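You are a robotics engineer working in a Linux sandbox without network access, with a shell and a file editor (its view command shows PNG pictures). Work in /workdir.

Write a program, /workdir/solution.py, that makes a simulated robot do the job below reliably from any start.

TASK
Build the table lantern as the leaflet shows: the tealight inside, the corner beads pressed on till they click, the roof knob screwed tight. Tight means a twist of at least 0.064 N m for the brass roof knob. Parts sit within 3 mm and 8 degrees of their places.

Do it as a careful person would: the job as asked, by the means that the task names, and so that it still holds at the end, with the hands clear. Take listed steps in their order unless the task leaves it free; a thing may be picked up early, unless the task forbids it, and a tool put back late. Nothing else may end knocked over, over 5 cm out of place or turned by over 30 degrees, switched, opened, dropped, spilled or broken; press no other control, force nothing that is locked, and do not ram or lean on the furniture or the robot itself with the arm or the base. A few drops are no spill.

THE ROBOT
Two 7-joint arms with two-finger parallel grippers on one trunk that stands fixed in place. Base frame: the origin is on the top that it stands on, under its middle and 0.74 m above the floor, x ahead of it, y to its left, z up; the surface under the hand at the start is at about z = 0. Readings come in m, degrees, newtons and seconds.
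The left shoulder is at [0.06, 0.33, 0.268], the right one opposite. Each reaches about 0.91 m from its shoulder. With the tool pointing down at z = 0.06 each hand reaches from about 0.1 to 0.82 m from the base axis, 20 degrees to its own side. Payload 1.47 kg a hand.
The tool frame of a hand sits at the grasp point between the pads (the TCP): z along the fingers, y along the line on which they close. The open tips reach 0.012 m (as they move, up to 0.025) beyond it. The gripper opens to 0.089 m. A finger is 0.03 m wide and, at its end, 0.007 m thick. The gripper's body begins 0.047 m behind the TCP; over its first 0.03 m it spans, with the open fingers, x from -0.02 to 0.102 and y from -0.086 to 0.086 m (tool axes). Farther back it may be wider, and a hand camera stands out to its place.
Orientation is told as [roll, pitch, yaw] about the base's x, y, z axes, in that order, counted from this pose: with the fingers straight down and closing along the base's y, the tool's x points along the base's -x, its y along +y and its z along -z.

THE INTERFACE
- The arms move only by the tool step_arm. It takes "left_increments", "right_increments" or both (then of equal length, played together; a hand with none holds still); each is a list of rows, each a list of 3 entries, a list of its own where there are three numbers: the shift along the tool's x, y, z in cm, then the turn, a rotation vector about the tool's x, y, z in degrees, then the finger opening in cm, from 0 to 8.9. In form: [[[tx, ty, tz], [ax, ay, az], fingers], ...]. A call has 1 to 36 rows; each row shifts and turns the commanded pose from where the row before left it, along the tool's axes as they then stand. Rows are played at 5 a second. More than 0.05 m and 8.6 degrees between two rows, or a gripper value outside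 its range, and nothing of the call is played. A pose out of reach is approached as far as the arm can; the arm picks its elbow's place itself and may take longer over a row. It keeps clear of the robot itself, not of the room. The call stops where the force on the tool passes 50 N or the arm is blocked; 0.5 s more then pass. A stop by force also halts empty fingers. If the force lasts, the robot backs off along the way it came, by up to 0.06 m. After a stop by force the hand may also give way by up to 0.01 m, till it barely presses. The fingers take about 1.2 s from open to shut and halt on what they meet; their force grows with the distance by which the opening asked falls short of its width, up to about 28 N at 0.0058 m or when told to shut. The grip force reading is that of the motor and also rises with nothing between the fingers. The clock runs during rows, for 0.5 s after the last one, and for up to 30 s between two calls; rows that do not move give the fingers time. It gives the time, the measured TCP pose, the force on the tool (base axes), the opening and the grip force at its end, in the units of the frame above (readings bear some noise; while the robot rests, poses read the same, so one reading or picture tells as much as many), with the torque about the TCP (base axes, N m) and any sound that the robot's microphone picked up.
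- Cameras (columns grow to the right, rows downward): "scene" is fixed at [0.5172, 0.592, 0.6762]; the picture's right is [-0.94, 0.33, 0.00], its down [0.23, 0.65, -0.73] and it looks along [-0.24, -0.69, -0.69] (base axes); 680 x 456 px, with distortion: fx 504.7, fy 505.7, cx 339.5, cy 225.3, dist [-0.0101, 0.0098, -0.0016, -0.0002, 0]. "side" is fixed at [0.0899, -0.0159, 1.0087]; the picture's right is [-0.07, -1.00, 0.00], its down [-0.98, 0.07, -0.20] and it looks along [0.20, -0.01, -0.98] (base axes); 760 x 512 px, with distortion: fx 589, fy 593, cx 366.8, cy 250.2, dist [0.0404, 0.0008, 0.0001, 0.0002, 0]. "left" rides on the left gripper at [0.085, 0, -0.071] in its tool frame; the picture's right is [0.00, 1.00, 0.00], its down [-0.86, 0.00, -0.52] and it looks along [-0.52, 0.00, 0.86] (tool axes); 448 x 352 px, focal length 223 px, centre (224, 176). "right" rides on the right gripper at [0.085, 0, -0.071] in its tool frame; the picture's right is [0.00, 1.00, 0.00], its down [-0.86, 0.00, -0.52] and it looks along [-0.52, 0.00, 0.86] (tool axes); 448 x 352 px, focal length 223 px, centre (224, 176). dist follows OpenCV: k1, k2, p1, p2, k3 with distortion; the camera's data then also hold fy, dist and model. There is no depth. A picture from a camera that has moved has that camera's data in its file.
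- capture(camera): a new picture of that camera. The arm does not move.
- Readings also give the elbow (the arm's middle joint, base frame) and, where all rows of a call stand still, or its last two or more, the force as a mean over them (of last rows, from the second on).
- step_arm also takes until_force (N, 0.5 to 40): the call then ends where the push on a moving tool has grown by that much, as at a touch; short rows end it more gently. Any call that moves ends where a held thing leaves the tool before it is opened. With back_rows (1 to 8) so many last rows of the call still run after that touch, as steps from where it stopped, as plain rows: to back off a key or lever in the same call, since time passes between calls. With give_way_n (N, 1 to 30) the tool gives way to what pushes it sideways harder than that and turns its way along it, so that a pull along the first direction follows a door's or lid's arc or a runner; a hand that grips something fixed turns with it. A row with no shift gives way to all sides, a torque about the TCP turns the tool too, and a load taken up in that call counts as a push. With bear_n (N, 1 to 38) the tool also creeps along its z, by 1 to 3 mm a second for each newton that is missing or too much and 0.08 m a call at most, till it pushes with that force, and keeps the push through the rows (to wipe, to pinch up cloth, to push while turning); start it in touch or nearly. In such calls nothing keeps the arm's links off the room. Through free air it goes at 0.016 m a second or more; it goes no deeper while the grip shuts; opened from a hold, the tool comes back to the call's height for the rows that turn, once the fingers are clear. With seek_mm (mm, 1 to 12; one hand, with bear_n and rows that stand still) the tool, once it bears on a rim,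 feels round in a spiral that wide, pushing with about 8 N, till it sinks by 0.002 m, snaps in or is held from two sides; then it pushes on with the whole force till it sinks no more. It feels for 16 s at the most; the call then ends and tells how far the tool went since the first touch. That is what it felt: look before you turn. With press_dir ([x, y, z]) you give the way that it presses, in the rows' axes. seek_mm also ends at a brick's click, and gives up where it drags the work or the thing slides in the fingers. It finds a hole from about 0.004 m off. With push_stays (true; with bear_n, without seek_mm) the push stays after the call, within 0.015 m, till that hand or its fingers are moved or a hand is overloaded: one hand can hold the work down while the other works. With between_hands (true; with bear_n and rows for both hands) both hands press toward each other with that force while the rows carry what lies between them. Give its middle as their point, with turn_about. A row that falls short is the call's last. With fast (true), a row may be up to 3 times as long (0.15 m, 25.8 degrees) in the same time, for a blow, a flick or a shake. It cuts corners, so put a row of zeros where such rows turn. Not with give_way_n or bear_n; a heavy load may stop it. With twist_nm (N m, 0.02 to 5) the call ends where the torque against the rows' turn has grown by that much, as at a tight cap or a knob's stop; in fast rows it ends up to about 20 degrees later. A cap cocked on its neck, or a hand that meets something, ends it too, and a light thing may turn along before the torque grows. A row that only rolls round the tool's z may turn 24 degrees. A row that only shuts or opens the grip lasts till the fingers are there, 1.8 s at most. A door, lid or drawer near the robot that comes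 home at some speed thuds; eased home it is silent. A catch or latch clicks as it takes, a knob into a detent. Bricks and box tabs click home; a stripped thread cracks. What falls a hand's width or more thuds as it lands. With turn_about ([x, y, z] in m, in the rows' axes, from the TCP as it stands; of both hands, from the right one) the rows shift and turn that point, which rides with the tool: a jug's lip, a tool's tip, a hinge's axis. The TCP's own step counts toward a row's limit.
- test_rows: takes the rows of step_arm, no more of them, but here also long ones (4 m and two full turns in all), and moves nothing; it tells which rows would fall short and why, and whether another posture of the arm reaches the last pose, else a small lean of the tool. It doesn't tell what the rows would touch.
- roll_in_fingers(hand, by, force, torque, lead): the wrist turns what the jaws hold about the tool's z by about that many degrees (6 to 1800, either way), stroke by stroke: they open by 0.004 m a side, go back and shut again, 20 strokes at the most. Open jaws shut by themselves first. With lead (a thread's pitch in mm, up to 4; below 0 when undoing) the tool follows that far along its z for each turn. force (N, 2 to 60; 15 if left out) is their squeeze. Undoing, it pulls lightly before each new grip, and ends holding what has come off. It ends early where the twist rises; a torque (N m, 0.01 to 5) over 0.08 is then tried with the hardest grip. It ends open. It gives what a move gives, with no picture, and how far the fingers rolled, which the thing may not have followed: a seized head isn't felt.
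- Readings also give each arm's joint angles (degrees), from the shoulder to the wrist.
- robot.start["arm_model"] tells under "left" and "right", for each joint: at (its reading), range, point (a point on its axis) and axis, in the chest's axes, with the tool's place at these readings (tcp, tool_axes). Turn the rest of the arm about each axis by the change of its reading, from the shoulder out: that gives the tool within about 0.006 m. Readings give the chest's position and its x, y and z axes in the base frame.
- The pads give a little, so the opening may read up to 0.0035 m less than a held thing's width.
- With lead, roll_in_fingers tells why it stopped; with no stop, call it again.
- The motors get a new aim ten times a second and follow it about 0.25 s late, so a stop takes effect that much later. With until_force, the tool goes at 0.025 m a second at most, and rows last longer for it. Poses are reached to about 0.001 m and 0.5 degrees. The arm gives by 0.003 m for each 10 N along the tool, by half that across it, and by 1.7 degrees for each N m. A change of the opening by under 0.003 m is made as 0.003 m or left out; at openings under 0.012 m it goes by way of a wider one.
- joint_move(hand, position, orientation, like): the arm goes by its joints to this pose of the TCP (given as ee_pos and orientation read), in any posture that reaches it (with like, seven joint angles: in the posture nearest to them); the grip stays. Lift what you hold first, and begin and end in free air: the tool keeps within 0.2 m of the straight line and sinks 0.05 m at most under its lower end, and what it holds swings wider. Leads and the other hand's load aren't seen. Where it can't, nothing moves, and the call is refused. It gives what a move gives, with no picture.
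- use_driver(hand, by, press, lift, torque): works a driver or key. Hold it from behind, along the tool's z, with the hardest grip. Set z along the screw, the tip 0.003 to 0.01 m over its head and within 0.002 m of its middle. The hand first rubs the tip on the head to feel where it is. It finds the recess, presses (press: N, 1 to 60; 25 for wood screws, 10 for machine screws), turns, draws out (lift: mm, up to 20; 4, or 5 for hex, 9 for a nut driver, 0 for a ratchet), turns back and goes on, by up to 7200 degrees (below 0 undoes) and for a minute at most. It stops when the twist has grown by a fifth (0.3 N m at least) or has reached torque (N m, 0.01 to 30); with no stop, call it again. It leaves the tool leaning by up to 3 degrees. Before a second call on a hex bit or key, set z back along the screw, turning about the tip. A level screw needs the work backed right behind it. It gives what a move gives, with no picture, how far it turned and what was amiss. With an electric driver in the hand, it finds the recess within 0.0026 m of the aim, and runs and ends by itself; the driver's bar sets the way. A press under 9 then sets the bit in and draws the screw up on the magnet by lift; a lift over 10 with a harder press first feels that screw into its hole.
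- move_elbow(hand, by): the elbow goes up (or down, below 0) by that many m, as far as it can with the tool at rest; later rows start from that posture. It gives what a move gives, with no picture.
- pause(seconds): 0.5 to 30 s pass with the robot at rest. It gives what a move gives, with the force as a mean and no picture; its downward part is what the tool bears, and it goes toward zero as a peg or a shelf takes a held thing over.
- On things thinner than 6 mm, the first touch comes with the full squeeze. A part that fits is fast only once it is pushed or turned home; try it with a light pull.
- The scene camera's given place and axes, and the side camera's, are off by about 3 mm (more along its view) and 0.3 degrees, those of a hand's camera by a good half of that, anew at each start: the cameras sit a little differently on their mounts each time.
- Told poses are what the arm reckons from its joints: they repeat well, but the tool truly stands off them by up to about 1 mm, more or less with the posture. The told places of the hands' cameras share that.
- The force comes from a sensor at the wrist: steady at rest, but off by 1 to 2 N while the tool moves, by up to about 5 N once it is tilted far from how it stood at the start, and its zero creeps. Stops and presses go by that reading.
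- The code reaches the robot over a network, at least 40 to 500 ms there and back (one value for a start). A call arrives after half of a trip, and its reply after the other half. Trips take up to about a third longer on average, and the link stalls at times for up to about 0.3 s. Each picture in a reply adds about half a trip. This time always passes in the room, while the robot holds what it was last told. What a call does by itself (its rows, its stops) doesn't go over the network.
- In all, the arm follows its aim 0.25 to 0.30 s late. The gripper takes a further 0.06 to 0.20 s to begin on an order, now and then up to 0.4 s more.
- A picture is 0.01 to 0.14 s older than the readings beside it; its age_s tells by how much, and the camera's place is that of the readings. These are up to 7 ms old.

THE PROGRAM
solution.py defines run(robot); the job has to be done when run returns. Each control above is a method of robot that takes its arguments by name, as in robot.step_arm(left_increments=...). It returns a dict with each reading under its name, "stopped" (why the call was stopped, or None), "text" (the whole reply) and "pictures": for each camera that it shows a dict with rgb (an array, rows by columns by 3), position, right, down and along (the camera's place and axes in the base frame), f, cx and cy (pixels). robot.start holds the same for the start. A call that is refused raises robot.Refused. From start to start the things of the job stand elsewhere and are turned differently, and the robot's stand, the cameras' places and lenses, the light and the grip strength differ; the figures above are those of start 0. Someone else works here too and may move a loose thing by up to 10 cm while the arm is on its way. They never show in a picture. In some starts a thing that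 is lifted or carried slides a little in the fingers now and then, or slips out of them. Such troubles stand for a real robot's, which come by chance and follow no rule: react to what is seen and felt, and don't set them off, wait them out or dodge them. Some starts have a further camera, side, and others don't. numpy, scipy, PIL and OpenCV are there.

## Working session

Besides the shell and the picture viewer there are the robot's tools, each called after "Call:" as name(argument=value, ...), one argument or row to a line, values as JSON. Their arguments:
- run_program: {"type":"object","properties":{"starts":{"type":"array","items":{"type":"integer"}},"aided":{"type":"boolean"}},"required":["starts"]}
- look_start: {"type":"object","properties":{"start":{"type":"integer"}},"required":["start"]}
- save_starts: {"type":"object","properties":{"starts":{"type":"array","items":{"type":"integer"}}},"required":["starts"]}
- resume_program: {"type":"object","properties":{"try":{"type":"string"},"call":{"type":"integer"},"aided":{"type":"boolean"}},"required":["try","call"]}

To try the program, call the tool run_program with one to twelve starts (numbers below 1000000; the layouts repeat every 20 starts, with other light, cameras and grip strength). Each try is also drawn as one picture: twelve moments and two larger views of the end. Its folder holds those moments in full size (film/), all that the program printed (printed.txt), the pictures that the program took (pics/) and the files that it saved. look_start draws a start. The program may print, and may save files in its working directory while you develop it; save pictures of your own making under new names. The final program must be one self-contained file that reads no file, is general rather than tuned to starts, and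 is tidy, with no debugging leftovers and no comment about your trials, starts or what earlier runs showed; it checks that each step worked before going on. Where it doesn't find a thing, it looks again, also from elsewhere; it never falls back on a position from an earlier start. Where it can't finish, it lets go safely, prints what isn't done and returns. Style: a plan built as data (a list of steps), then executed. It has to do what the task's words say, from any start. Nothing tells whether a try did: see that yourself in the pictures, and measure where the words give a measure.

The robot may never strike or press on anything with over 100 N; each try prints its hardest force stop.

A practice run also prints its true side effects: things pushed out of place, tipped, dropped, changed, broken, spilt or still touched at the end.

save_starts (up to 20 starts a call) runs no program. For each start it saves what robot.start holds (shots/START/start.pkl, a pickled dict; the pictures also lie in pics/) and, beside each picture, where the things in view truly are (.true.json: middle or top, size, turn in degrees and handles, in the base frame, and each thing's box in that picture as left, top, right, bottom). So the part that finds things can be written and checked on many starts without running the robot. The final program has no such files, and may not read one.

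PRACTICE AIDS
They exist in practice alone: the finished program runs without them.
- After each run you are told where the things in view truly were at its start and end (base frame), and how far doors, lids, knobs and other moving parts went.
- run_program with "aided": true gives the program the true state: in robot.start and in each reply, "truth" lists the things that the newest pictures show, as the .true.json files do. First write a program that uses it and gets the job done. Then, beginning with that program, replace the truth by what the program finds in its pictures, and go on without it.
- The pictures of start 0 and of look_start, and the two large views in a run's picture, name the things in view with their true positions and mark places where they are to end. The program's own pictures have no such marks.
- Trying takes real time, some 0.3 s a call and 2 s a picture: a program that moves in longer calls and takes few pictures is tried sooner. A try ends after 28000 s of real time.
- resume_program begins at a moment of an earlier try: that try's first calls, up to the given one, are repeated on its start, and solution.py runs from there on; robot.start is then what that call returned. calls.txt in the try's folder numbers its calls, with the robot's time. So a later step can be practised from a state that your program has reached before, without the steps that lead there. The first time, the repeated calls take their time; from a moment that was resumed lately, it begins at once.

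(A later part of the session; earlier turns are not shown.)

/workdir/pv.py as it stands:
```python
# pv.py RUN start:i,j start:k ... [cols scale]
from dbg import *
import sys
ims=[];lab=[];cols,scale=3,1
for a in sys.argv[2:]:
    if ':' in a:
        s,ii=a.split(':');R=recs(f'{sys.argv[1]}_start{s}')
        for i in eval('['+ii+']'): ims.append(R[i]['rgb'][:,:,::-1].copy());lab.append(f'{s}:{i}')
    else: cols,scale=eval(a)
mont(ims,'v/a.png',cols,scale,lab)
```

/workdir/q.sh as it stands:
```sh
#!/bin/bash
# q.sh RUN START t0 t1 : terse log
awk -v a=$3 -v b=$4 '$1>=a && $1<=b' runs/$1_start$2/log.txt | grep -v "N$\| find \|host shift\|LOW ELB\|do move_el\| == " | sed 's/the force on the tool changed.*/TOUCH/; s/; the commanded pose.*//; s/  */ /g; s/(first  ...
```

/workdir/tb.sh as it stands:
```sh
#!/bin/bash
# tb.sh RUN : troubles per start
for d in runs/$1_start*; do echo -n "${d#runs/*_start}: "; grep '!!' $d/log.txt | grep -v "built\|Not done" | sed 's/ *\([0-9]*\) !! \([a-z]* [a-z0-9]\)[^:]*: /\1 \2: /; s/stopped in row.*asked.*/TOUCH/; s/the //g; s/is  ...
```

View /workdir/v/a.png

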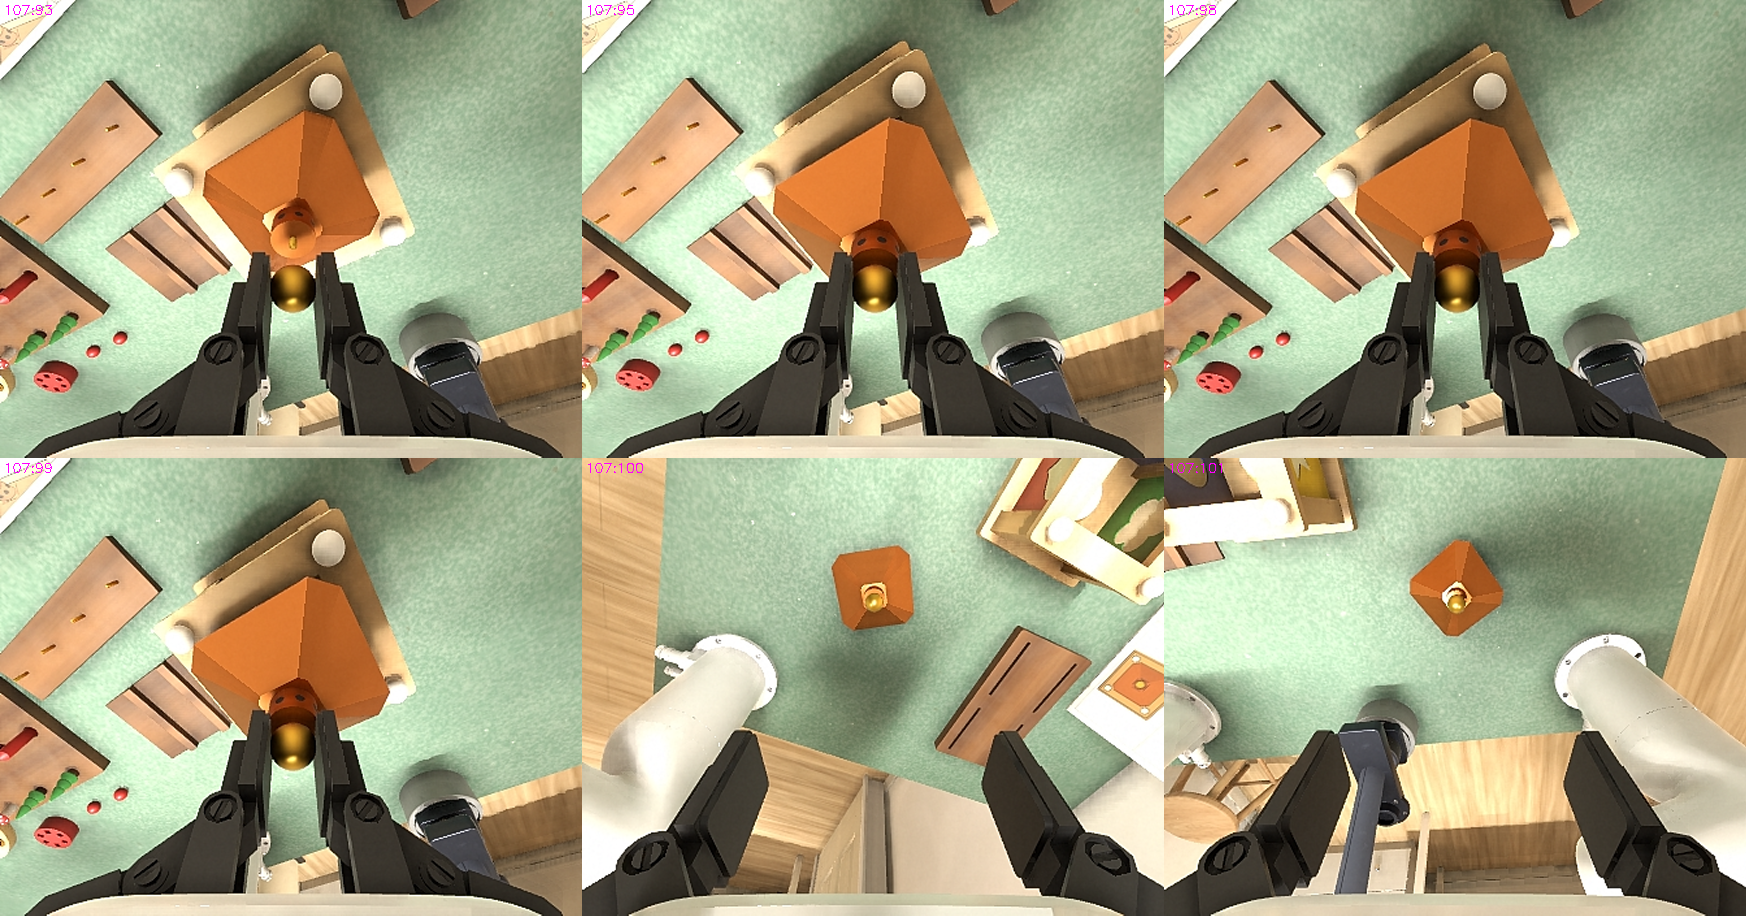

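View /workdir/runs/043_start107/film.png

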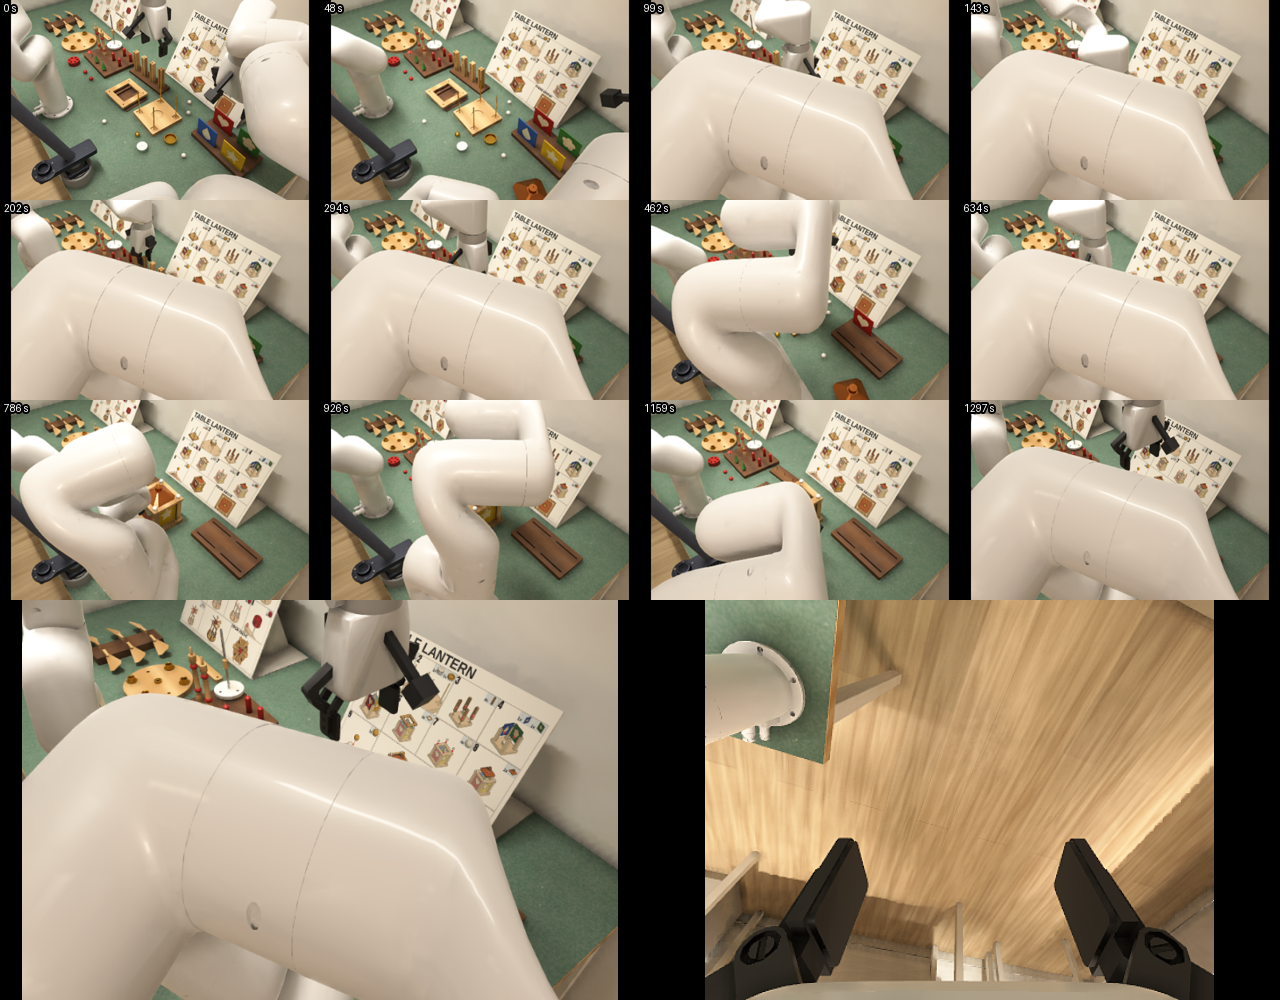

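```bash
cd /workdir; ./tb.sh 043; grep -n '!!' runs/043_start100/log.txt runs/043_start109/log.txt | cut -c1-220
```

```text
100: 418 blue p: blue panel gone;745 bead 2: bead gone;
102: 1024 knob s: knob gone;
106: 743 bead 4: bead SLIP;807 bead 4: bead is out of reach;
107: 949 knob s: knob does not go in;964 knob s: TOUCH;983 knob s: TOUCH;1002 knob s: TOUCH;1022 knob s: TOUCH;1041 knob s: TOUCH;1060 knob s: TOUCH;1079 knob s: TOUCH;1098 knob s: TOUCH;
108: 201 tealight i: tealight SLIP;816 bead 4: bead is out of reach;
109: 351 post 1: TOUCH;412 post 1: post gone;
110: 726 bead 4: bead gone;
111: 739 bead 4: bead SLIP;1055 roof o: roof gone;
112: 
113: 
114: 
115: 902 knob s: knob gone;
runs/043_start100/log.txt:131:  418 !! blue panel between its posts: the blue panel is not where it was
runs/043_start100/log.txt:232:  745 !! bead 2 pressed on till it clicks: the bead is not where it was
runs/043_start100/log.txt:331: 1231 !! The lantern is built.
runs/043_start109/log.txt:100:  351 !! post 1 onto its rod: stopped in row 1 (right hand): the force on the tool changed by as much as was asked; the commanded pose now lies on the row's line, as far along as the tool go
runs/043_start109/log.txt:142:  412 !! post 1 onto its rod: the post is not where it was
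runs/043_start109/log.txt:395: 1301 !! The lantern is built.
```

```bash
cd /workdir && ./q.sh 043 109 195 500 170 | head -70; echo; ./q.sh 043 100 400 500 170
```

```text
#18  196 part dish [0.69 0.44 0. ] s0.88  
#19  210 held [-0.49 -0.01 0.09 -0. 0.06 0. ] s0.92  
 210 lantern [231.95 -18.99 0.05 -0.07 0.05 -10.08] s0.87  
 214 lower 1.8 off [0.14 0.25] F [0.2 -0.3 -1.0] ) stop
#20  218 seat [0.61] 
 227 barred left [89. -154. 36.] yaw -120 tilt 0
 227 barred left [89. -154. 36.] yaw 30 tilt 0
 227 barred left [89. -154. 36.] yaw -150 tilt 0
 230 choose r tealight c[88.6 -153.5 8.5] lean 0 z[0. 0. 1.] y[-0. 1. 0.]  tilt 10/10 w38)
#21  242 part tealight [2.84 -4.33 0. ] s0.65  
#22  249 part tealight [-0.27 -0.7 0. ] s0.85  
#23  268 held [-0.1 0.12 0.22 -0. 0.01 0. ] s0.84  
 271 lower -0.4 off [0.5 0.5] F [0.2 -0.4 0.0] ) stop
 275 set_down [360. -100. 0. 0. 0. -60.] 
 275 choose r tealight c[360. -100. 8.5] lean 0 z[0. 0. 1.] y[0.87 0.5 0. ]  tilt 0/0 w38)
#24  286 part tealight [-0.9 2.13 60. ] s0.72  
 286 choose r tealight c[361.4 -98.2 8.5] lean 0 z[0. 0. 1.] y[-0. 1. 0.]  tilt 0/0 w38)
#25  288 part tealight [-0.23 -0.33 0. ] s0.70  
#26  294 part tealight [-0.24 0.29 0. ] s0.90  
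#27  307 held [-0.36 -0.04 2.25 0. 0.01 0. ] s0.86  
 307 lantern [232.68 -18.65 -0.03 -0.05 -0. -10.07] s0.81  
 311 lower 0.1 off [0.59 0.04] F [-0.1 -0.5 0.6] ) stop
#28  315 seat [1.] 
 315 choose r post c[400.6 62.5 62. ] lean 0 z[0. 0. 1.] y[-0.99 -0.11 0. ]  tilt 0/0 w20)
#29  324 part post [0.07 -1.11 2.52] s0.64  
#30  331 part post [-0.57 -1.86 -158.56] s0.45  
#31  343 held [0.26 0.43 2.95 -0.06 7.27 0.17] s0.61  
 343 lantern [233.72 -18.39 -0.02 -0.02 -0. -9.93] s0.97  
#32  344 held [2.56 -0.58 12.92 0.34 -9.24 -0.04] s0.55  
 344 lantern [233.83 -18.19 -0.01 0.01 0.03 -10.1 ] s0.93  
#33  347 held [-2.6 0.25 -15.71 -0.06 2.64 -0.07] s0.52  
 347 lantern [233.66 -18.04 -0.27 0.01 0.02 -9.93] s0.92  
 351 !! stopped in row 1 right hand): TOUCH
#34  354 held [0. 0. -0. 0. 0. 0.] s0.37  
 354 lantern [233.97 -18.11 -0.07 0.05 -0.04 -9.98] s0.94  
 359 lower 125.5 off [-0.08 1.21] F [0.1 -0.1 -0.5] ) stop
#35  362 held [-0.39 0.35 4.15 0.25 8.38 -0.01] s0.44  
 362 lantern [233.88 -18.35 -0.02 -0.02 0.03 -10.15] s0.98  
#36  364 held [3.59 -0.43 11.33 -0.56 -10.63 -0. ] s0.64  
 364 lantern [233.43 -18.07 0.07 -0.06 -0.03 -10.18] s0.95  
#37  368 held [-4.8 0.04 -14.59 0.44 8.15 -0.12] s0.47  
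 368 lantern [233.96 -18.34 0.13 0.07 0.1 -10.24] s0.94  
 372 lower 116.2 off [0.15 0.26] F [0.5 -0.3 -0.2] ) stop
#38  375 held [1.65 0.31 14.69 -0.92 -9.82 0.17] s0.64  
 375 lantern [233.69 -18.65 -0.08 -0.04 0.03 -10.31] s0.93  
#39  377 held [-0. -0. 0. 0. 0. 0.] s0.40  
 377 lantern [234.01 -19.03 -0.09 -0.02 0.09 -10.37] s0.93  
 381 lower 113.2 off [0.32 0.1 ] F [0.0 -0.3 0.4] ) stop
 382 lower 112.9 off [0.12 0.1 ] F [-0.3 -0.4 -0.4] 8.0) stop
#40  385 held [-3.51 0.21 -3.98 0.16 4.03 -0.02] s0.44  
 385 lantern [233.82 -18.58 0.06 -0. -0.01 -10.38] s0.92  
#41  387 held [-0.63 -0.2 -6.69 0.64 8.06 -0.25] s0.50  
 387 lantern [234.01 -18.81 -0.09 -0. 0.01 -10.36] s0.96  
#42  389 held [3.06 -0.18 10.85 -0.43 -11.79 0.14] s0.60  
 389 lantern [233.84 -18.54 -0.09 0.01 -0.02 -10.41] s0.93  
 397 lower -1.4 off [-0.81 0.45] F [0.1 -0.4 0.2] ) stop
#43 #44 #45  412 seat [0.39 0.49 0.37] FAIL
 412 !! the post is not where it was
#46 #47  427 locate 2 post c[290.2 21.3 64.5] lean 0 z[0. 0. 1.] y[-0.03 1. 0. ] s0.75 
#48 #49 #50 #51  457 locate 4 post c[287. 22.2 66.8] lean 0 z[0. 0. 1.] y[-0.26 0.96 0. ] s0.59 
 457 choose r post c[287. 22.2 66.8] lean 0 z[0. 0. 1.] y[-0.26 0.96 0. ]  tilt 0/0 w20)
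#52  474 part post [-7.09 2.38 64.25] s0.97  
 474 choose r post c[279.5 22.6 66.8] lean 0 z[0. 0. 1.] y[-0.98 0.18 0. ]  tilt 0/0 w20)
#53  481 part post [-0.03 -0.47 1.43] s1.00  
#54  488 part post [-0.42 -0.38 -1.84] s0.97  
#55  500 held [0.07 -0.14 -0.36 0.04 0.45 0.08] s0.95  
 500 lantern [237.28 -17.29 -0.06 0.01 0.01 -11.97] s0.97  

 400 lower -0.9 off [0.78 -1.37] F [0.1 -0.6 1.2] ) stop
#41  404 seat [0.7] 
 404 choose l blue panel c[412.5 -157.1 51.5] lean 0 z[0. 0. 1.] y[-1. -0. 0.]  tilt 0/0 w3)
#42  412 part blue panel [0.36 -4.09 0.12] s1.00  
#43  418 part blue panel [0. 0. 0.] s0.16  FAIL
 418 !! the blue panel is not where it was
#44 #45  437 locate 2 blue panel c[415. -156.8 51.9] lean 3 z[-0.06 -0. 1. ] y[-1. 0.01 -0.06] s1.00 
#46 #47 #48 #49  469 locate 4 blue panel c[414.5 -157. 51.9] lean 4 z[-0.06 0. 1. ] y[-1. 0.01 -0.06] s1.00 
 469 choose l blue panel c[414.5 -157. 51.9] lean 4 z[-0.06 0. 1. ] y[-1. 0.01 -0.06]  tilt 4/0 w3)
#50  482 part blue panel [-1.09 -0.02 0.24] s0.92  
#51  488 part blue panel [-0.64 -0.04 0.04] s0.69  
```

```bash
cd /workdir && python pv.py 043 109:29,30,31,32,43 100:43 3,1.3
```

```text
(no output)
```

View /workdir/v/a.png

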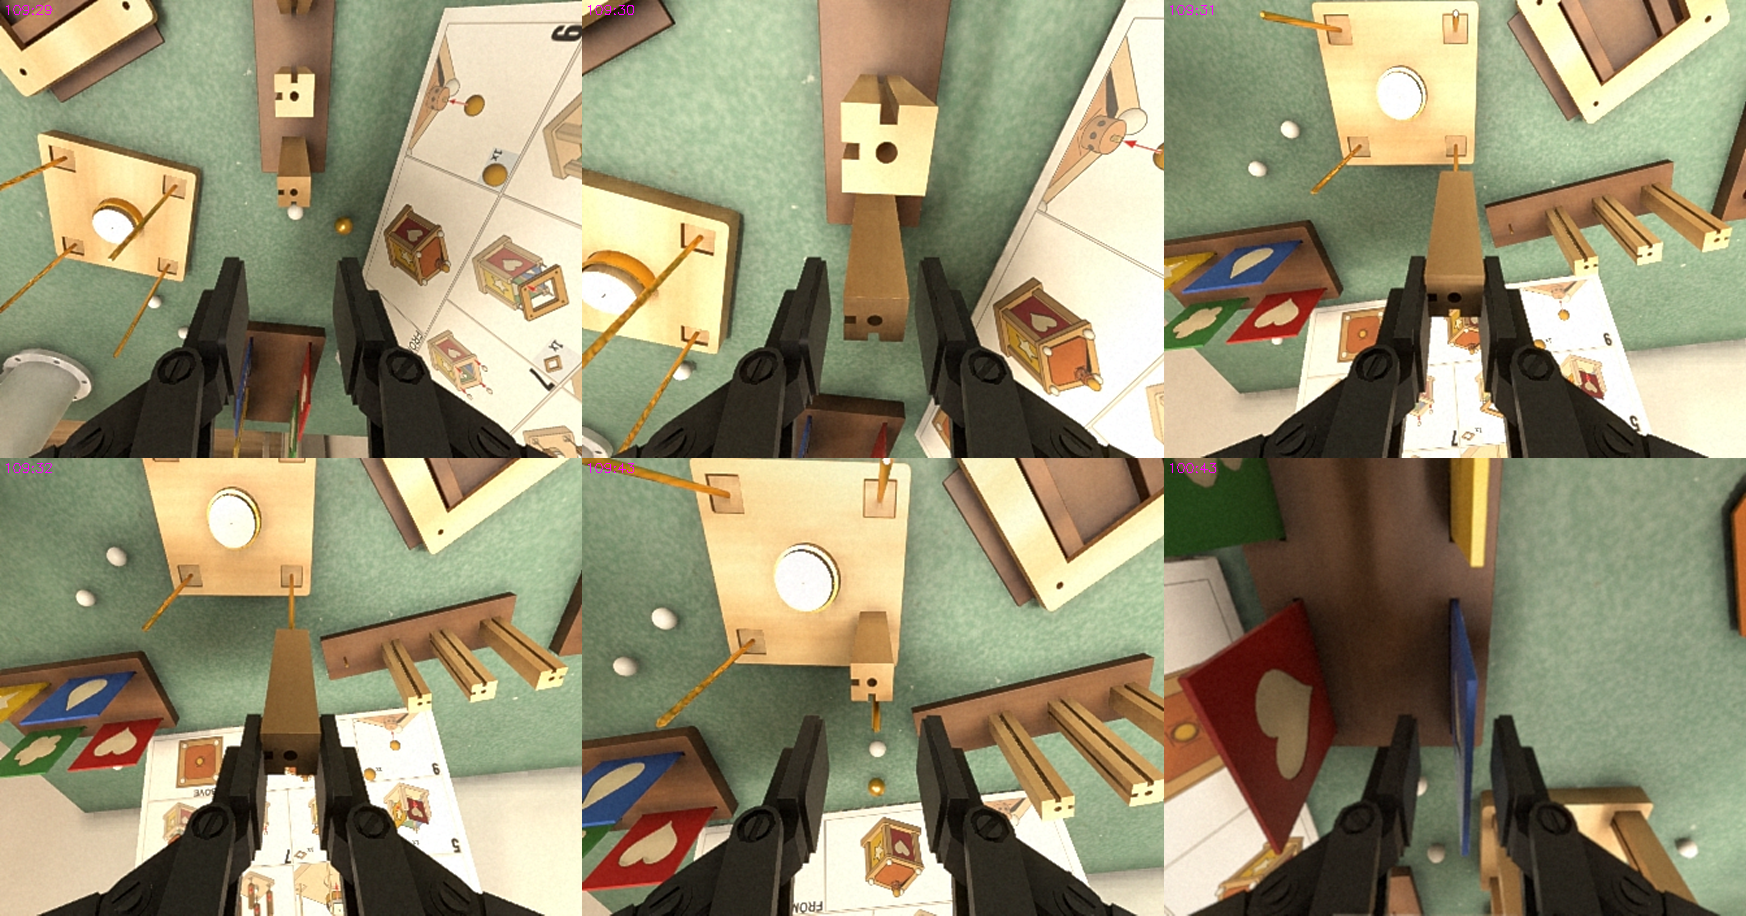

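```bash
cd /workdir && cat src/d_parts.py; grep -n "def groove_turn" -A22 src/e_find.py; ls -la grooves.pkl; grep -l "grooves.pkl" t*.py
```

```text
# ---------------------------------------------------------------- the parts

# A part's frame lies in the middle of its underside, with z up.
ROD, ROD_TOP, BASE_TOP, POST_TOP, BEAD_HEIGHT = 50.0, 132.0, 18.0, 114.0, 15.0
CORNERS = [(ROD, ROD), (-ROD, ROD), (-ROD, -ROD), (ROD, -ROD)]
SPINS = tuple(lattice(0, 0, (0, 22.5, 45, 67.5)))
TILTS, CROSSWISE = (0, -10, -20, -30, 15, 30, 40), (90, -90, 75, -75, 105, -105, 60, -60, 120, -120)


@dataclass(frozen=True)
class Grip:
    """A way to hold a sort of part."""
    tips: tuple            # where the finger tips go
    width: float           # what they meet there
    opening: float
    play: float            # how far the part can slide before it falls
    turns: tuple = (0,)    # the turns of the tool that will do
    tilts: tuple = TILTS
    inset: float = 0       # how much deeper than usual a tilted tool reaches
    under: float = 0       # how much deeper the tips go where there is room under the part


@dataclass(eq=False)
class Kind:
    """A sort of part. A sign is points, colours and whether the points show them; the first sign lies on the part."""
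    name: str
    solid: np.ndarray
    edges: Callable = None
    signs: list = None
    grip: Grip = None      # the grip in which it is fitted
    spares: tuple = ()     # the grips in which it can be picked up when it has fallen over
    symmetry: float = 0    # the least turn that leaves it the same; 0 for a round part
    rest: float = 0        # how high it stands when it is laid out
    turns: range = range(1)    # the turns at which it is looked for
    stances: tuple = ((0, 0, 0),)   # turns that only a close look tells apart
    alike: tuple = ((0, 0, 0),)     # turns about its middle that keep its rough shape
    motif: tuple = None    # a point of its motif that is plain when the part is upside down
    lean: float = .3       # how far it may lean where it stands
    swing: float = 2       # how much of a swing between the pads a picture can tell
    sunk: float = -1       # how deep it stands in its rack
    vivid: bool = False    # its tint stands out against anything, not just against the felt
    radius: float = 0      # of a ball, which stands on a flat that has the hole in it

    def body(self):
        """Points all through it, out to its corners."""
        return np.vstack([points_in(block, lattice(*[np.linspace(-1, 1, 4)] * 3)) for block in grown(self.solid, -1.5)])

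    def filling(self):
        """Points spread evenly through it."""
        steps = 2 * (np.arange(90)[:, None] * (.755, .414, .570) % 1) - 1
        return np.array([points_in(block, step) for block, step in zip(itertools.cycle(grown(self.solid, -1)), steps)])

    @property
    def middle(self):
        return (self.body.min(0) + self.body.max(0)) / 2

    def turned(self, pose, turn):
        """A pose turned about the part's middle."""
        return pose @ Pose(self.middle, rot(turn)) @ Pose(-self.middle)

    def levelled(self, pose):
        """A pose in which the part nearly lies on a face, made to lie on it."""
        face = np.round(pose.R[2])
        return self.turned(pose, np.degrees(np.cross(face, pose.R[2]))) if norm(face - pose.R[2]) < .03 else pose

    def edges_in_rack(self, eye):
        edges = self.edges(eye)
        return edges[edges[:, 0, 2] > self.sunk]

    def edges_anywhere(self, eye):
        return self.edges(eye) * vec(1, 1, self.vivid)[:, None]

    def edges_at(self, pose):
        return self.edges_in_rack if abs(pose.p[2] - self.rest) < 3 and pose.lean < 10 else self.edges_anywhere


def slab(half, zs):
    return box((-half, half), (-half, half), zs)


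def on_ring(radius, z, count=16):
    return ring((0, 0, z), radius, ANY, count)[:, 0]


def on_disc(radius, z):
    return np.vstack([on_ring(radius, z, 8), on_ring(radius / 2, z, 4)])


def on_square(half, z, step=20):
    return square(half, z, ANY, 0, step)[:, 0]


def base_edges(eye):
    recess = placed(hole(square(10.8, BASE_TOP, REDDER, 2.5)), upright(ROD, ROD))
    rods = [flanks(eye, x, y, 2, (30, ROD_TOP - 6), YELLOWER) for x, y in CORNERS]
    return np.concatenate([square(69, BASE_TOP, REDDER, 7), around(recess),
                           hole(ring((0, 0, BASE_TOP), 23.4, REDDER, 36))] + rods)


def post_edges(eye):
    top = np.concatenate([line((10, a, 100), (10, b, 100), ANY, 1.2) for a, b in ((-9, -3), (3, 9))])
    sides = outline(eye, POST.solid, ANY, 6)
    if eye[2] < 130:
        return sides
    return np.concatenate([around(top), hole(ring((0, 0, 100), 2.4, REDDER, 16)), sides[sides[:, 0, 2] < 99.9]])


def frame_edges(eye):
    return np.concatenate([square(64, 9, REDDER, 6), hole(square(40, 9, REDDER, 4)),
                           around(hole(ring((ROD, ROD, 9), 2.5, REDDER, 12)))])


def roof_edges(eye):
    """An eave shows as an edge only where the slope above it faces the eye."""
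    eaves = around(np.concatenate([line((46.8, -34, 9.3), (46.8, 34, 9.3), COPPERY),
                                   line((45.8, 35.8, 9.3), (35.8, 45.8, 9.3), COPPERY, 2)]))
    slope = .65 * np.cross(eaves[:, 1], UP) + .76 * UP
    return np.concatenate([eaves[((eye - eaves[:, 0]) * slope).sum(1) > 3], ring((0, 0, 51.5), 11.85, ANY)])


def panel(colour, tint, motif):
    def border(x, z):
        return np.vstack([lattice((-x, x), 0, np.linspace(20, 85, 6)), lattice(np.linspace(-30, 30, 6), 0, z)])

    def edges(eye):
        """Seen edge on, only its corners tell where it is, so they count eight times."""
        side = np.copysign(43.5, eye[0])
        every = np.concatenate([outline(eye, pane, tint, 10), line((side, -.5, 95), (side, .5, 95), ANY)])
        return np.repeat(every, np.where(every[:, 1, 1], 8 if abs(eye[1]) < .4 * norm(eye) else 0, 1), 0)

    pane = box((-43.5, 43.5), (-1.5, 1.5), (0, 95))
    spares = (*(Grip((0, 0, z), 87, OPEN, 3, (90,), CROSSWISE, 1) for z in (6, 32)),
              Grip((0, 0, 12), 3, 30, 20, (0,), CROSSWISE, -20))
    return Kind(colour + " panel", pane, edges, [(border(38, 85), colour, True), (border(52, 105), colour, False)],
                Grip((0, 0, 71), 3, 30, 20), spares, symmetry=180, rest=4, turns=range(0, 180, 6),
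                stances=((0, 0, 0), (4, 0, 0), (-4, 0, 0)), alike=((0, 0, 0), (0, 90, 0)), motif=motif,
                lean=2, sunk=12, vivid=True)


BASE = Kind("base", np.concatenate([slab(69, (0, BASE_TOP)), around(box((48, 52), (48, 52), (0, ROD_TOP)))]),
            base_edges,
            [(lattice((-62, -20, 20, 62), (-62, -20, 20, 62), BASE_TOP), "wood white", True),
             (on_square(77, 14), "felt", True)],
            Grip((ROD, ROD, 72), 4, 30, 0, (0, 45, 90, 135, 180, 225, 270, 315)), symmetry=90, turns=range(0, 90, 5))
DISH = Kind("dish", column(22.5, (0, 14)), lambda eye: drum(eye, 22.5, 14, BRASSY),
            [(on_disc(17, 10), "brass wood white", True), (on_ring(20, 12), "brass", True),
             (on_ring(29, 7), "felt", True)], Grip((0, 0, 6.5), 45, 62, 7), swing=.3)
TEALIGHT = Kind("tealight", column(19, (0, 17)), lambda eye: drum(eye, 19, 17, WHITER),
                [(on_disc(15, 17), "white", True), (on_ring(26, 10), "felt", True)],
                Grip((0, 0, 11.5), 38, 56, 5), swing=.3)
POST = Kind("post", slab(10, (0, 100)), post_edges,
            [(lattice((-5, 5), (-5, 5), (25, 50, 75, 96)), "wood brass", True),
             (on_square(16, 100, 8), "wood brass", False)],
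            Grip((0, 0, 73), 20, 36, 22, (0, 90, 180, 270)),
            tuple(Grip((0, 0, z), 20, 27, 6, (0, 90), CROSSWISE, 6) for z in (6, 20, 34, 50)),
            symmetry=360, rest=12, stances=SPINS, alike=SPINS)
RED, YELLOW = panel("red", (1, -1, 0), (18, 0, 63)), panel("yellow", (0, 1, -1), (0, 0, 72))
GREEN, BLUE = panel("green", (-1.5, 3, -1.5), (0, 0, 73)), panel("blue", (-.5, -.5, 1), (15, 0, 34))
FRAME = Kind("frame", around(box((40, 64), (-40, 64), (0, 9))), frame_edges,
             [(np.vstack([on_square(46, 9, 30), on_square(58, 9)]), "wood white", True),
              (lattice((-25, 0, 25), (-25, 0, 25), 9), "wood white", False), (on_square(72, 9), "wood white", False)],
             Grip((52, 0, 1.5), 24, 44, 13, (90, 270), under=7.5), symmetry=90, rest=14, turns=range(0, 90, 5))
BEAD = Kind("bead", column(8, (0, 15)), lambda eye: ball(eye, vec(0, 0, 7), 8.5, LESS_GREEN),
            [(on_disc(5, 7), "white wood", True), (on_ring(13, 7), "felt", True)],
            Grip((0, 0, 1.5), 16, 32, 6, inset=4), swing=0, radius=8.5)
ROOF = Kind("roof", np.concatenate([around(box((-47, 47), (-35, 35), (0, 10)), 2), slab(34, (10, 20)),
                                    slab(23, (20, 30)), column(12, (30, 50)), slab(2, (50, 58))]), roof_edges,
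            [(np.vstack([on_square(39, 12), on_square(25, 25, 25)]), "copper", True), (on_square(55, 7), "felt", True)],
            Grip((0, 0, 37), 24, 44, 12, (0, 30, 60)), symmetry=90, turns=range(0, 90, 6))
KNOB = Kind("knob", column(9.5, (0, 17.5)), lambda eye: ball(eye, vec(0, 0, 8), 9.6, BRASSY),
            [(on_disc(6, 8), "brass", True), (on_ring(15, 8), "felt", True)],
            Grip((0, 0, 2), 19.5, 36, 6, tilts=(0,), inset=4), swing=0, radius=9.6)

# The posts come in a row on a dark board.
PEGS = lattice((-81, -27, 27, 81), 0, POST.rest)
BOARD = box((-104, 104), (-28.5, 28.5), (0, POST.rest))
RACK = Kind("post rack", BOARD,
            lambda eye: np.concatenate([outline(eye, BOARD, ANY, 6)]
                                       + [placed(square(10, 100, REDDER), Pose(peg)) for peg in PEGS]),
            [(np.vstack([PEGS + z * UP for z in (20, 45, 70, 95)]), "wood brass", True),
             (lattice(np.linspace(-98, 98, 9), (-21, 21), POST.rest), "felt wood white", False),
             (np.vstack([lattice(np.linspace(-98, 98, 9), (-35, 35), 6), lattice((-111, 111), (-18, 0, 18), 6)]),
              "felt", True)],
            symmetry=180, turns=range(0, 180, 4))

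# The panels come in the slots of a second board, and the frame on the two rails of a third.
SLOTS = Kind("panel rack", np.concatenate([box((-114, 114), ys, (0, 16)) for ys in ((-59, -47), (-33, 33), (47, 59))]))
STAND = Kind("frame stand",
             np.concatenate([box((-53, 53), (-65, 65), (0, 4)), around(box((-53, 53), (23, 33), (4, 14)), 2, 180)]),
             lambda eye: np.concatenate([line((-38, y, 14), (38, y, 14), ANY) for y in (-34, -22, 22, 34)]))

# The leaflet leans away from its lower edge.
LEAN, SHEET = Pose(R=rot((0, -60, 0))), box((0, 297), (-210, 210), (-1, 0))
LEAFLET = Kind("leaflet", placed(box((0, 297), (-210, 210), (-6, 0)), LEAN),
               lambda eye: placed(outline(LEAN.inverse().at(eye), SHEET, WHITER, 10), LEAN),
               [(LEAN.at(np.vstack([lattice(8, np.linspace(-200, 200, 21), 0), lattice((40, 80), (-200, 200), 0)])),
                 "white wood", True), (lattice(-6, np.linspace(-200, 200, 21), 0), "white wood", False),
                (LEAN.at(lattice((10, 30, 50), (-220, 220), 0)), "felt", True)], symmetry=360, turns=range(-12, 13, 2))


@dataclass(eq=False)
class Part:
    kind: Kind
    pose: Pose
    hole: np.ndarray = None    # the way that a ball's hole faces, unless it is underneath

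    @property
    def solid(self):
        return placed(self.kind.solid, self.pose)

    def edges(self, eye):
        return placed(self.kind.edges(self.pose.inverse().at(eye)), self.pose)


@dataclass(eq=False)
class Load(Part):
    """A part between the fingers; its pose is in the tool's frame."""
    grip: Grip = None
    taken: Pose = None    # its pose when the fingers shut on it
    ready: bool = True    # it is held so that it can be fitted


def solid_of(parts):
    return np.concatenate([np.zeros((0, 5, 3))] + [part.solid for part in parts])


def edges_of(parts, among):
    """The edges of some parts of an assembly, without those that later parts cover."""
    def edges(eye):
        each = [part.edges(eye) for part in parts]
        covers = [grown(solid_of(among[among.index(part) + 1:]), 1.5) for part in parts]
        return np.concatenate([own[~inside(own[:, 0], cover)] for own, cover in zip(each, covers)])
    return edges
120:def groove_turn(view, post, trust):
121-    """The quarter turn that makes a post's -x and -y the sides that show a notch in its top; trust favours none."""
122-    side = np.vstack([lattice((-8.6, -7), (-.9, .9), 100), lattice(-7.5, (-5.5, 5.5), 100)])
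123-    colours = view.samples(post.at([side @ rz(turn).T for turn in (0, 90, 180, 270)]))
124-    plain = colours[:, 4:].mean(1, keepdims=True)
125-    notch = np.sort(np.linalg.norm(colours[:, :4] - plain, axis=2))[:, 2:].mean(1) / np.linalg.norm(plain, axis=(1, 2))
126-    return 90 * np.argmax(notch + np.roll(notch, -1) + (trust, 0, 0, 0))
127-
128-
129-def rail_turn(views, frame):
130-    """The quarter turn that lays a frame's x along the rails that show through it."""
131-    fits = [(view, *fit(FRAME.edges, frame, [view], (4, 4, 0, 0, 0, 5))) for view in views]
132-    return max((0, 90), key=lambda turn: sum(
133-        view.agreement(placed(STAND.edges(view.camera.p), pose.at_height(0) @ upright(0, 0, 0, turn)))
134-        for view, pose, share in fits if share > .6))
135-
136-
137-HOLE_AXES = np.array([rz(bearing) @ rot((0, tilt, 0)) for tilt in range(0, 121, 8) for bearing in range(0, 360, 8)])
138-
139-
140-def hole_way(views, part):
141-    """The way in which a ball's dark hole faces, or None if no picture shows it."""
142-    flat = part.kind.radius - 1.5
-rw-r--r-- 1 agent agent 20198680 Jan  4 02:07 grooves.pkl
t53.py
```

```bash
cd /workdir && cat src/c_view.py; cat dbg.py
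```

```text
# ---------------------------------------------------------------- measuring by edges

# An edge sample is a point, its direction with the thing's inside to the left, and a tint:
# the mix of red, green and blue in which the inside is the brighter. A mix that sums to 0 is a hue, in light or shade.
ANY, REDDER, YELLOWER, WHITER = (0, 0, 0), (1, 0, 0), (0, 0, -1), (.5, 0, .5)
BRASSY, COPPERY, LESS_GREEN = (1, 0, -1), (1, -1, 0), (2, -3, 1)


def line(a, b, tint, step=3.0):
    a, b = vec(*a), vec(*b)
    count = max(2, int(norm(b - a) / step))
    points = a + (np.arange(count)[:, None] + .5) / count * (b - a)
    return np.stack(np.broadcast_arrays(points, (b - a) / norm(b - a), vec(*tint)), 1)


def ring(middle, radius, tint, count=24, axes=np.eye(3)):
    angles = np.arange(count) * 2 * np.pi / count
    out = np.stack([np.cos(angles), np.sin(angles), 0 * angles], 1)
    return np.stack(np.broadcast_arrays(vec(*middle) + radius * out @ axes.T,
                                        np.cross(UP, out) @ axes.T, vec(*tint)), 1)


def square(half, z, tint, trim=1.0, step=3.0):
    return around(line((half, trim - half, z), (half, half - trim, z), tint, step))


def hole(edges):
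    return edges * vec(1, -1, 1)[:, None]


def flanks(eye, x, y, radius, zs, tint, step=4.0):
    """The two sides of an upright cylinder as the eye sees it."""
    across = rz(heading(eye - (x, y, 0)))[:, 1] * radius
    low, high = vec(x, y, zs[0]), vec(x, y, zs[1])
    return np.concatenate([line(low + across, high + across, tint, step),
                           line(high - across, low - across, tint, step)])


def drum(eye, radius, height, tint):
    """The outline of an upright cylinder as the eye sees it."""
    top, foot = ring((0, 0, height), radius, tint, 40), ring((0, 0, 0), radius, tint, 40)
    return np.where(foot[:, :1] @ eye[:, None] > radius ** 2, foot, top)


def outline(eye, block, tint, step=3.0):
    """The edges of a box that stand out against what lies behind it."""
    middle, half, edges = block[0, 0], block[0, 4], []
    for k in range(3):
        along, first, second = np.roll(np.eye(3), -k, 0)
        for a, b in ((first, second), (second, -first), (-first, -second), (-second, first)):
            corner = middle + (a + b) * half
            facing = [(eye - corner) @ side > 0 for side in (a, b)]
            if facing[0] != facing[1]:
                reach = along * (half - 1) * (1 if facing[0] else -1)
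                edges.append(line(corner - reach, corner + reach, tint, step))
    return np.concatenate(edges)


def ball(eye, middle, radius, tint):
    """The outline of a ball as the eye sees it."""
    toward = (eye - middle) / norm(eye - middle)
    across = rz(heading(toward))[:, 1]
    return ring(middle, radius * (1 + .5 * (radius / norm(eye - middle)) ** 2), tint, 28,
                np.stack([across, np.cross(toward, across), toward], 1))


# Hue, saturation and brightness, once the table's felt has set the white balance.
COLOURS = {"felt": ((72, 160), (.1, .34), (50, 225)),
           "wood": ((28, 70), (.07, .78), (135, 999)),
           "white": ((-60, 300), (0, .22), (160, 999)),
           "copper": ((14, 33), (.5, 1), (70, 999)),
           "brass": ((30, 58), (.45, 1), (50, 999)),
           "red": ((-20, 14), (.55, 1), (50, 999)),
           "yellow": ((37, 62), (.44, 1), (90, 999)),
           "green": ((72, 150), (.24, 1), (45, 999)),
           "blue": ((200, 250), (.25, 1), (45, 999)),
           "any": ((-60, 300), (0, 1), (0, 9999))}
FELT, FELT_CHROMA = vec(128, 150, 123), 42
TABLE = lattice(np.arange(-40, 720, 4), np.arange(-680, 440, 4), 0)


def bits_of(colours):
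    return sum(1 << list(COLOURS).index(name) for name in set(colours.split()))


class View:
    """A picture of a hand's camera."""

    def __init__(self, hand, picture):
        self.hand = hand
        self.image = picture["rgb"].astype(np.float32)
        u, _, v = np.linalg.svd(np.array([picture["right"], picture["down"], picture["along"]]).T)
        self.told = Pose(1000 * np.array(picture["position"]), u @ v)
        self.focal, self.middle = picture["f"], vec(picture["cx"] - .5, picture["cy"] - .5)
        self.tool = hand.pose
        self.fingers = placed(fingers(hand.width), hand.pose)

    def colours(self):
        """For each pixel one bit per colour; no bit on the border and on the gripper."""
        image = cv2.GaussianBlur(self.image, (3, 3), .6) + 1
        shown = np.zeros(image.shape[:2], np.uint8)
        shown[1:-18, 1:-1] = 1
        for block in self.fingers:
            cv2.fillConvexPoly(shown, cv2.convexHull(np.int32(self.pixels(corners(block)) + .5)), 0)
        spots = self.spots(TABLE)
        table = np.vstack([image[spots][shown[spots] > 0], FELT])
        greenness = table[:, 1] / table[:, 0]
        felt = np.median(table[greenness >= np.percentile(greenness, 60)], 0)
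        hsv = cv2.cvtColor(np.float32(image * FELT / felt), cv2.COLOR_RGB2HSV)
        hsv[..., 0] = (hsv[..., 0] + 60) % 360 - 60
        bits = sum(((hsv >= np.transpose(limits)[0]) & (hsv <= np.transpose(limits)[1])).all(2) << bit
                   for bit, limits in enumerate(COLOURS.values()))
        felt = bits & bits_of("felt")
        bits = np.where(felt & (hsv[..., 1] * hsv[..., 2] < FELT_CHROMA), bits_of("felt any"), bits - felt)
        yellowish = (image[..., 1] > 245) & (image[..., 1] > image[..., 2] + 50)
        glare = bits_of("wood white any") + bits_of("yellow") * yellowish
        return np.where(np.median(image, 2) > 235, glare | bits & bits_of("yellow"), bits) * shown

    @property
    def camera(self):
        return self.told.nudged(self.hand.mount)

    def pixels(self, points, camera=None):
        seen = (camera or self.camera).inverse().at(points)
        return self.middle + self.focal * seen[..., :2] / np.maximum(seen[..., 2:], 1)

    def spots(self, points):
        """The rows and columns of the pixels nearest to the points."""
        pixels = np.clip(self.pixels(points) + .5, 0, vec(*self.image.shape[1::-1]) - 1).astype(int)
        return pixels[..., 1], pixels[..., 0]

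    def samples(self, points):
        """The picture's red, green and blue at rows of points."""
        return cv2.remap(self.image, self.pixels(points).astype(np.float32), None, cv2.INTER_LINEAR)

    def shows(self, points, colours):
        """Which points the picture shows in one of the colours, and which it shows at all."""
        bits = self.colours[self.spots(points)]
        return bits & bits_of(colours) > 0, bits > 0

    def sees(self, points, blinds=None):
        """Which points are in the picture and not behind the fingers or the blinds."""
        pixels = self.pixels(points)
        inside = ((pixels > 3) & (pixels < vec(*self.image.shape[1::-1]) - (4, 18))).all(1)
        solid = self.fingers if blinds is None else np.concatenate([self.fingers, blinds])
        return inside & ~hidden(points, self.camera.p, solid)

    def covered(self, solid):
        """Which pixels show the solid."""
        rows, columns = self.image.shape[:2]
        rays = (lattice(np.arange(1.5, columns, 4), np.arange(1.5, rows, 4), self.focal) - (*self.middle, 0)) * 4
        return hidden(self.camera.at(rays), self.camera.p, solid).reshape(rows // 4, -1).repeat(4, 0).repeat(4, 1)

    def match(self, edges, reach):
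        """For each sample the nearest strong edge: its pixel, its normal and its strength."""
        pixels = self.pixels(edges[:, 0])
        along = self.pixels(edges[:, 0] + .1 * edges[:, 1]) - pixels
        along /= np.linalg.norm(along, axis=1)[:, None] + 1e-12
        out = along[:, ::-1] * (-1, 1)
        steps = np.arange(-reach - 1, reach + 1.01, .25)
        grid = (pixels[:, None, None] + steps[:, None, None] * out[:, None, None]
                + vec(-.8, 0, .8)[:, None] * along[:, None, None]).reshape(len(edges), -1, 2)
        profile = cv2.remap(self.image, grid.astype(np.float32), None, cv2.INTER_CUBIC,
                            borderMode=cv2.BORDER_REPLICATE).reshape(len(edges), -1, 3, 3).mean(2)
        hue, tint, steps = profile / (profile.sum(2, keepdims=True) + 30), edges[:, 2], steps[3:-3]
        fall = profile[:, :-6] - profile[:, 6:]
        right_hue = np.einsum("psc,pc->ps", hue[:, :-6] - hue[:, 6:], tint) + ~tint.any(1)[:, None]
        right_hue = np.clip(15 * cv2.dilate(right_hue, np.ones((1, 7))) - .2, 0, 1)
        strength = np.where(tint.sum(1)[:, None], np.einsum("psc,pc->ps", fall, tint),
                            .7 * np.linalg.norm(fall, axis=2) * right_hue)
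        before, here, after = strength[:, :-2], strength[:, 1:-1], strength[:, 2:]
        peaks = np.where((here >= before) & (here > after), here, 0)
        best = np.arange(len(edges)), np.argmax(peaks * np.exp(-.5 * (steps[1:-1] / reach) ** 2), 1)
        bend = np.minimum(before[best] - 2 * here[best] + after[best], -1e-6)
        offset = steps[1:-1][best[1]] + np.clip((before[best] - after[best]) / bend / 8, -.25, .25)
        return pixels + offset[:, None] * out, out, peaks[best]

    def agreement(self, edges):
        """How clearly the picture has edges right at the samples, from 0 to 1."""
        edges = edges[self.sees(edges[:, 0])]
        return np.sqrt(np.minimum(self.match(edges, 2)[2] / 40, 1)).mean() if len(edges) else 0


def fit(edges_for, pose, views, spread, reaches=(4, 3, 2, 1.5), blinds=None, mount_spread=0):
    """Lays a thing's edges on the pictures.

    Gives its pose and the share of its visible edges that are where they belong. With a
    mount_spread it also learns how the camera sits on the hand.
    """
    spread = np.r_[spread, mount_spread * vec(1, 1, 1, .1, .1, .1), .3]
    free = np.flatnonzero(spread)
    hand, x, share = views[0].hand, np.zeros(13), 0.0
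    mounts = {view.hand: view.hand.mount for view in views}
    for reach in reaches:
        now, matches, visible = pose.nudged(x[:6]), [], 0
        for view in views:
            edges = edges_for(now.inverse().at(view.camera.p))
            edges = edges[view.sees(now.at(edges[:, 0]), blinds)]
            visible += len(edges)
            if len(edges):
                pixels, out, strength = view.match(placed(edges, now), reach)
                found = strength > 8
                matches.append((view, edges[found], pixels[found], out[found]))
        if sum(len(match[1]) for match in matches) < 8:
            share = 0.0
            break

        def misses(x):
            at = pose.nudged(x[:6])
            return np.concatenate([
                ((view.pixels(at.at(edges[:, 0]), view.told.nudged(mounts[view.hand] + x[6:12])) - pixels) * out).sum(1)
                + x[12] for view, edges, pixels, out in matches])

        for _ in range(3):
            miss = misses(x)
            slope = np.stack([(misses(x + 1e-3 * np.eye(13)[k]) - miss) / 1e-3 for k in free], 1)
            weight = 2 / (1 + (4 * miss / reach) ** 2) ** 1.5
            prior = 1 / spread[free] ** 2
            x[free] -= np.linalg.solve(slope.T @ (slope * weight[:, None]) + np.diag(prior),
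                                       slope.T @ (weight * miss) + prior * x[free])
        hand.mount = mounts[hand] + x[6:12]
        share = (abs(misses(x)) < .7).sum() / visible
    hand.mount = hand.mount if share > .6 else mounts[hand]
    return pose.nudged(x[:6]), share
import glob,types,pickle,time
for f in sorted(glob.glob('/workdir/src/[a-g]_*.py')): exec(open(f).read())
from geo import load
from mont import mont
np.set_printoptions(precision=2,suppress=True,linewidth=170)
class FH:
    def __init__(s,mount=None): s.mount=np.zeros(6) if mount is None else np.array(mount,float);s.balance=np.ones(3)
def mkview(c,hand,width=88.9):
    if isinstance(c,str): c=load(c)
    hand.pose=Pose(1000*np.array(c['position']),np.array([c['right'],c['down'],c['along']]).T)@CAMERA_IN_TOOL.inverse();hand.width=width
    return View(hand,c)
def overlay(v,fn,pose,k=4,blinds=None,crop=12,gain=1):
    im=cv2.resize(np.clip(v.image[:,:,::-1]*gain,0,255).astype(np.uint8),None,fx=k,fy=k,interpolation=cv2.INTER_CUBIC)
    E=placed(fn(pose.inverse().at(v.camera.p)),pose);P0=v.pixels(E[:,0]);E=E[v.sees(E[:,0],blinds)]
    if not len(E): return im[:50,:50]
    q,n,ok=v.match(E,1.5);ok=ok>8;P=v.pixels(E[:,0])
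    for a,b,o in zip(P,q,ok): cv2.circle(im,tuple(np.round((a+.5)*k-.5).astype(int).tolist()),1,(255,0,0) if o and norm(a-b)<.7 else (0,0,255),-1)
    if crop is None: return im
    a=np.maximum((P.min(0)-crop)*k,0).astype(int);b=((P.max(0)+crop)*k).astype(int)
    return im[a[1]:b[1],a[0]:b[0]]
def six(p): return np.r_[p.p,turn_of(rz(-p.yaw)@p.R)[:2],wrap(p.yaw)]
def recs(run):
    out=[]
    for name in sorted(glob.glob(f'/workdir/runs/{run}/views*.pkl')):
        with open(name,'rb') as f:
            while True:
                try: out.append(pickle.load(f))
                except EOFError: break
    return out
def rview(r,H=None):
    H=H or FH(r['mount']);H.pose=Pose(*r['tool']);H.width=r['width'];return View(H,r)
def sheet(R,cols=4,scale=1,idx=None):
    idx=range(len(R)) if idx is None else idx
    mont([R[i]['rgb'][:,:,::-1].copy() for i in idx],'v/a.png',cols,scale,[f"{i} {R[i]['tag']}" for i in idx])
CAMERA_IN_TOOL = Pose((85, 0, -71), np.array([[0, -.8556, -.5176], [1, 0, 0], [0, -.5176, .8556]]))
KINDS={k.name:k for k in (BASE,DISH,TEALIGHT,POST,RED,YELLOW,GREEN,BLUE,FRAME,BEAD,ROOF,KNOB,RACK,LEAFLET,STAND,SLOTS)}
def rbench(r):
    b=Bench();b.lantern=r['lantern'] and Pose(*r['lantern']);b.built=[Part(KINDS[n],Pose(p,R)) for n,p,R in r['built']];b.loose=[Part(KINDS[n],Pose(p,R)) for n,p,R in r['loose']]
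    return b,r['held'] and Part(KINDS[r['held'][0]],Pose(*r['held'][1:]))
def crop(r,x0,y0,x1,y1,k=3): return cv2.resize(r['rgb'][y0:y1,x0:x1,::-1].copy(),None,fx=k,fy=k,interpolation=cv2.INTER_CUBIC)
def rjob(r,mount=None):
    j=Job.__new__(Job);v=rview(r,FH(mount) if mount is not None else None);j.hands=[v.hand];j.bench,j.held=rbench(r);return j,v
_fit0=fit;SH=[]
def fit(*a,**k):
    r=_fit0(*a,**k);SH.append((r[1],r[0]));return r
def best(): return max(SH,key=lambda a:a[0])
def moves(run):
    out=[]
    with open(glob.glob(f'/workdir/runs/{run}/moves.pkl')[0],'rb') as f:
        while True:
            try: out.append(pickle.load(f))
            except EOFError: return out
def tsix(p): return np.r_[p.p,turn_of(rz(-p.yaw)@p.R@TOOL_DOWN)[:2],wrap(p.yaw)]
def showmoves(run,t0,t1):
    for m in moves(run):
        if t0<=m['t']<=t1: print('%.0f'%m['t'],m['side'][0],'goal',tsix(Pose(*m['goal'])).round(1) if m['goal'] else None,'got',tsix(Pose(*m['pose'])).round(1),m['k'],(m['stopped'] or '')[:30],'F',m['F'],'w %.1f'%m['w'],'q',np.round(m['q']).astype(int),m['elb'].round())
def sm(run,t0,t1):
    for m in moves(run):
        if t0<=m['t']<=t1: print('%.0f'%m['t'],m['side'][0],'goal',tsix(Pose(*m['goal'])).round(0).astype(int) if m['goal'] else None,'got',tsix(Pose(*m['pose'])).round(0).astype(int),*[f'{k[:5]}={v}' for k,v in m['k'].items() if v is not None],'STOP' if m['stopped'] else '','F',m['F'],'w %.0f'%m['w'],'q7 %.0f'%m['q'][6])
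```

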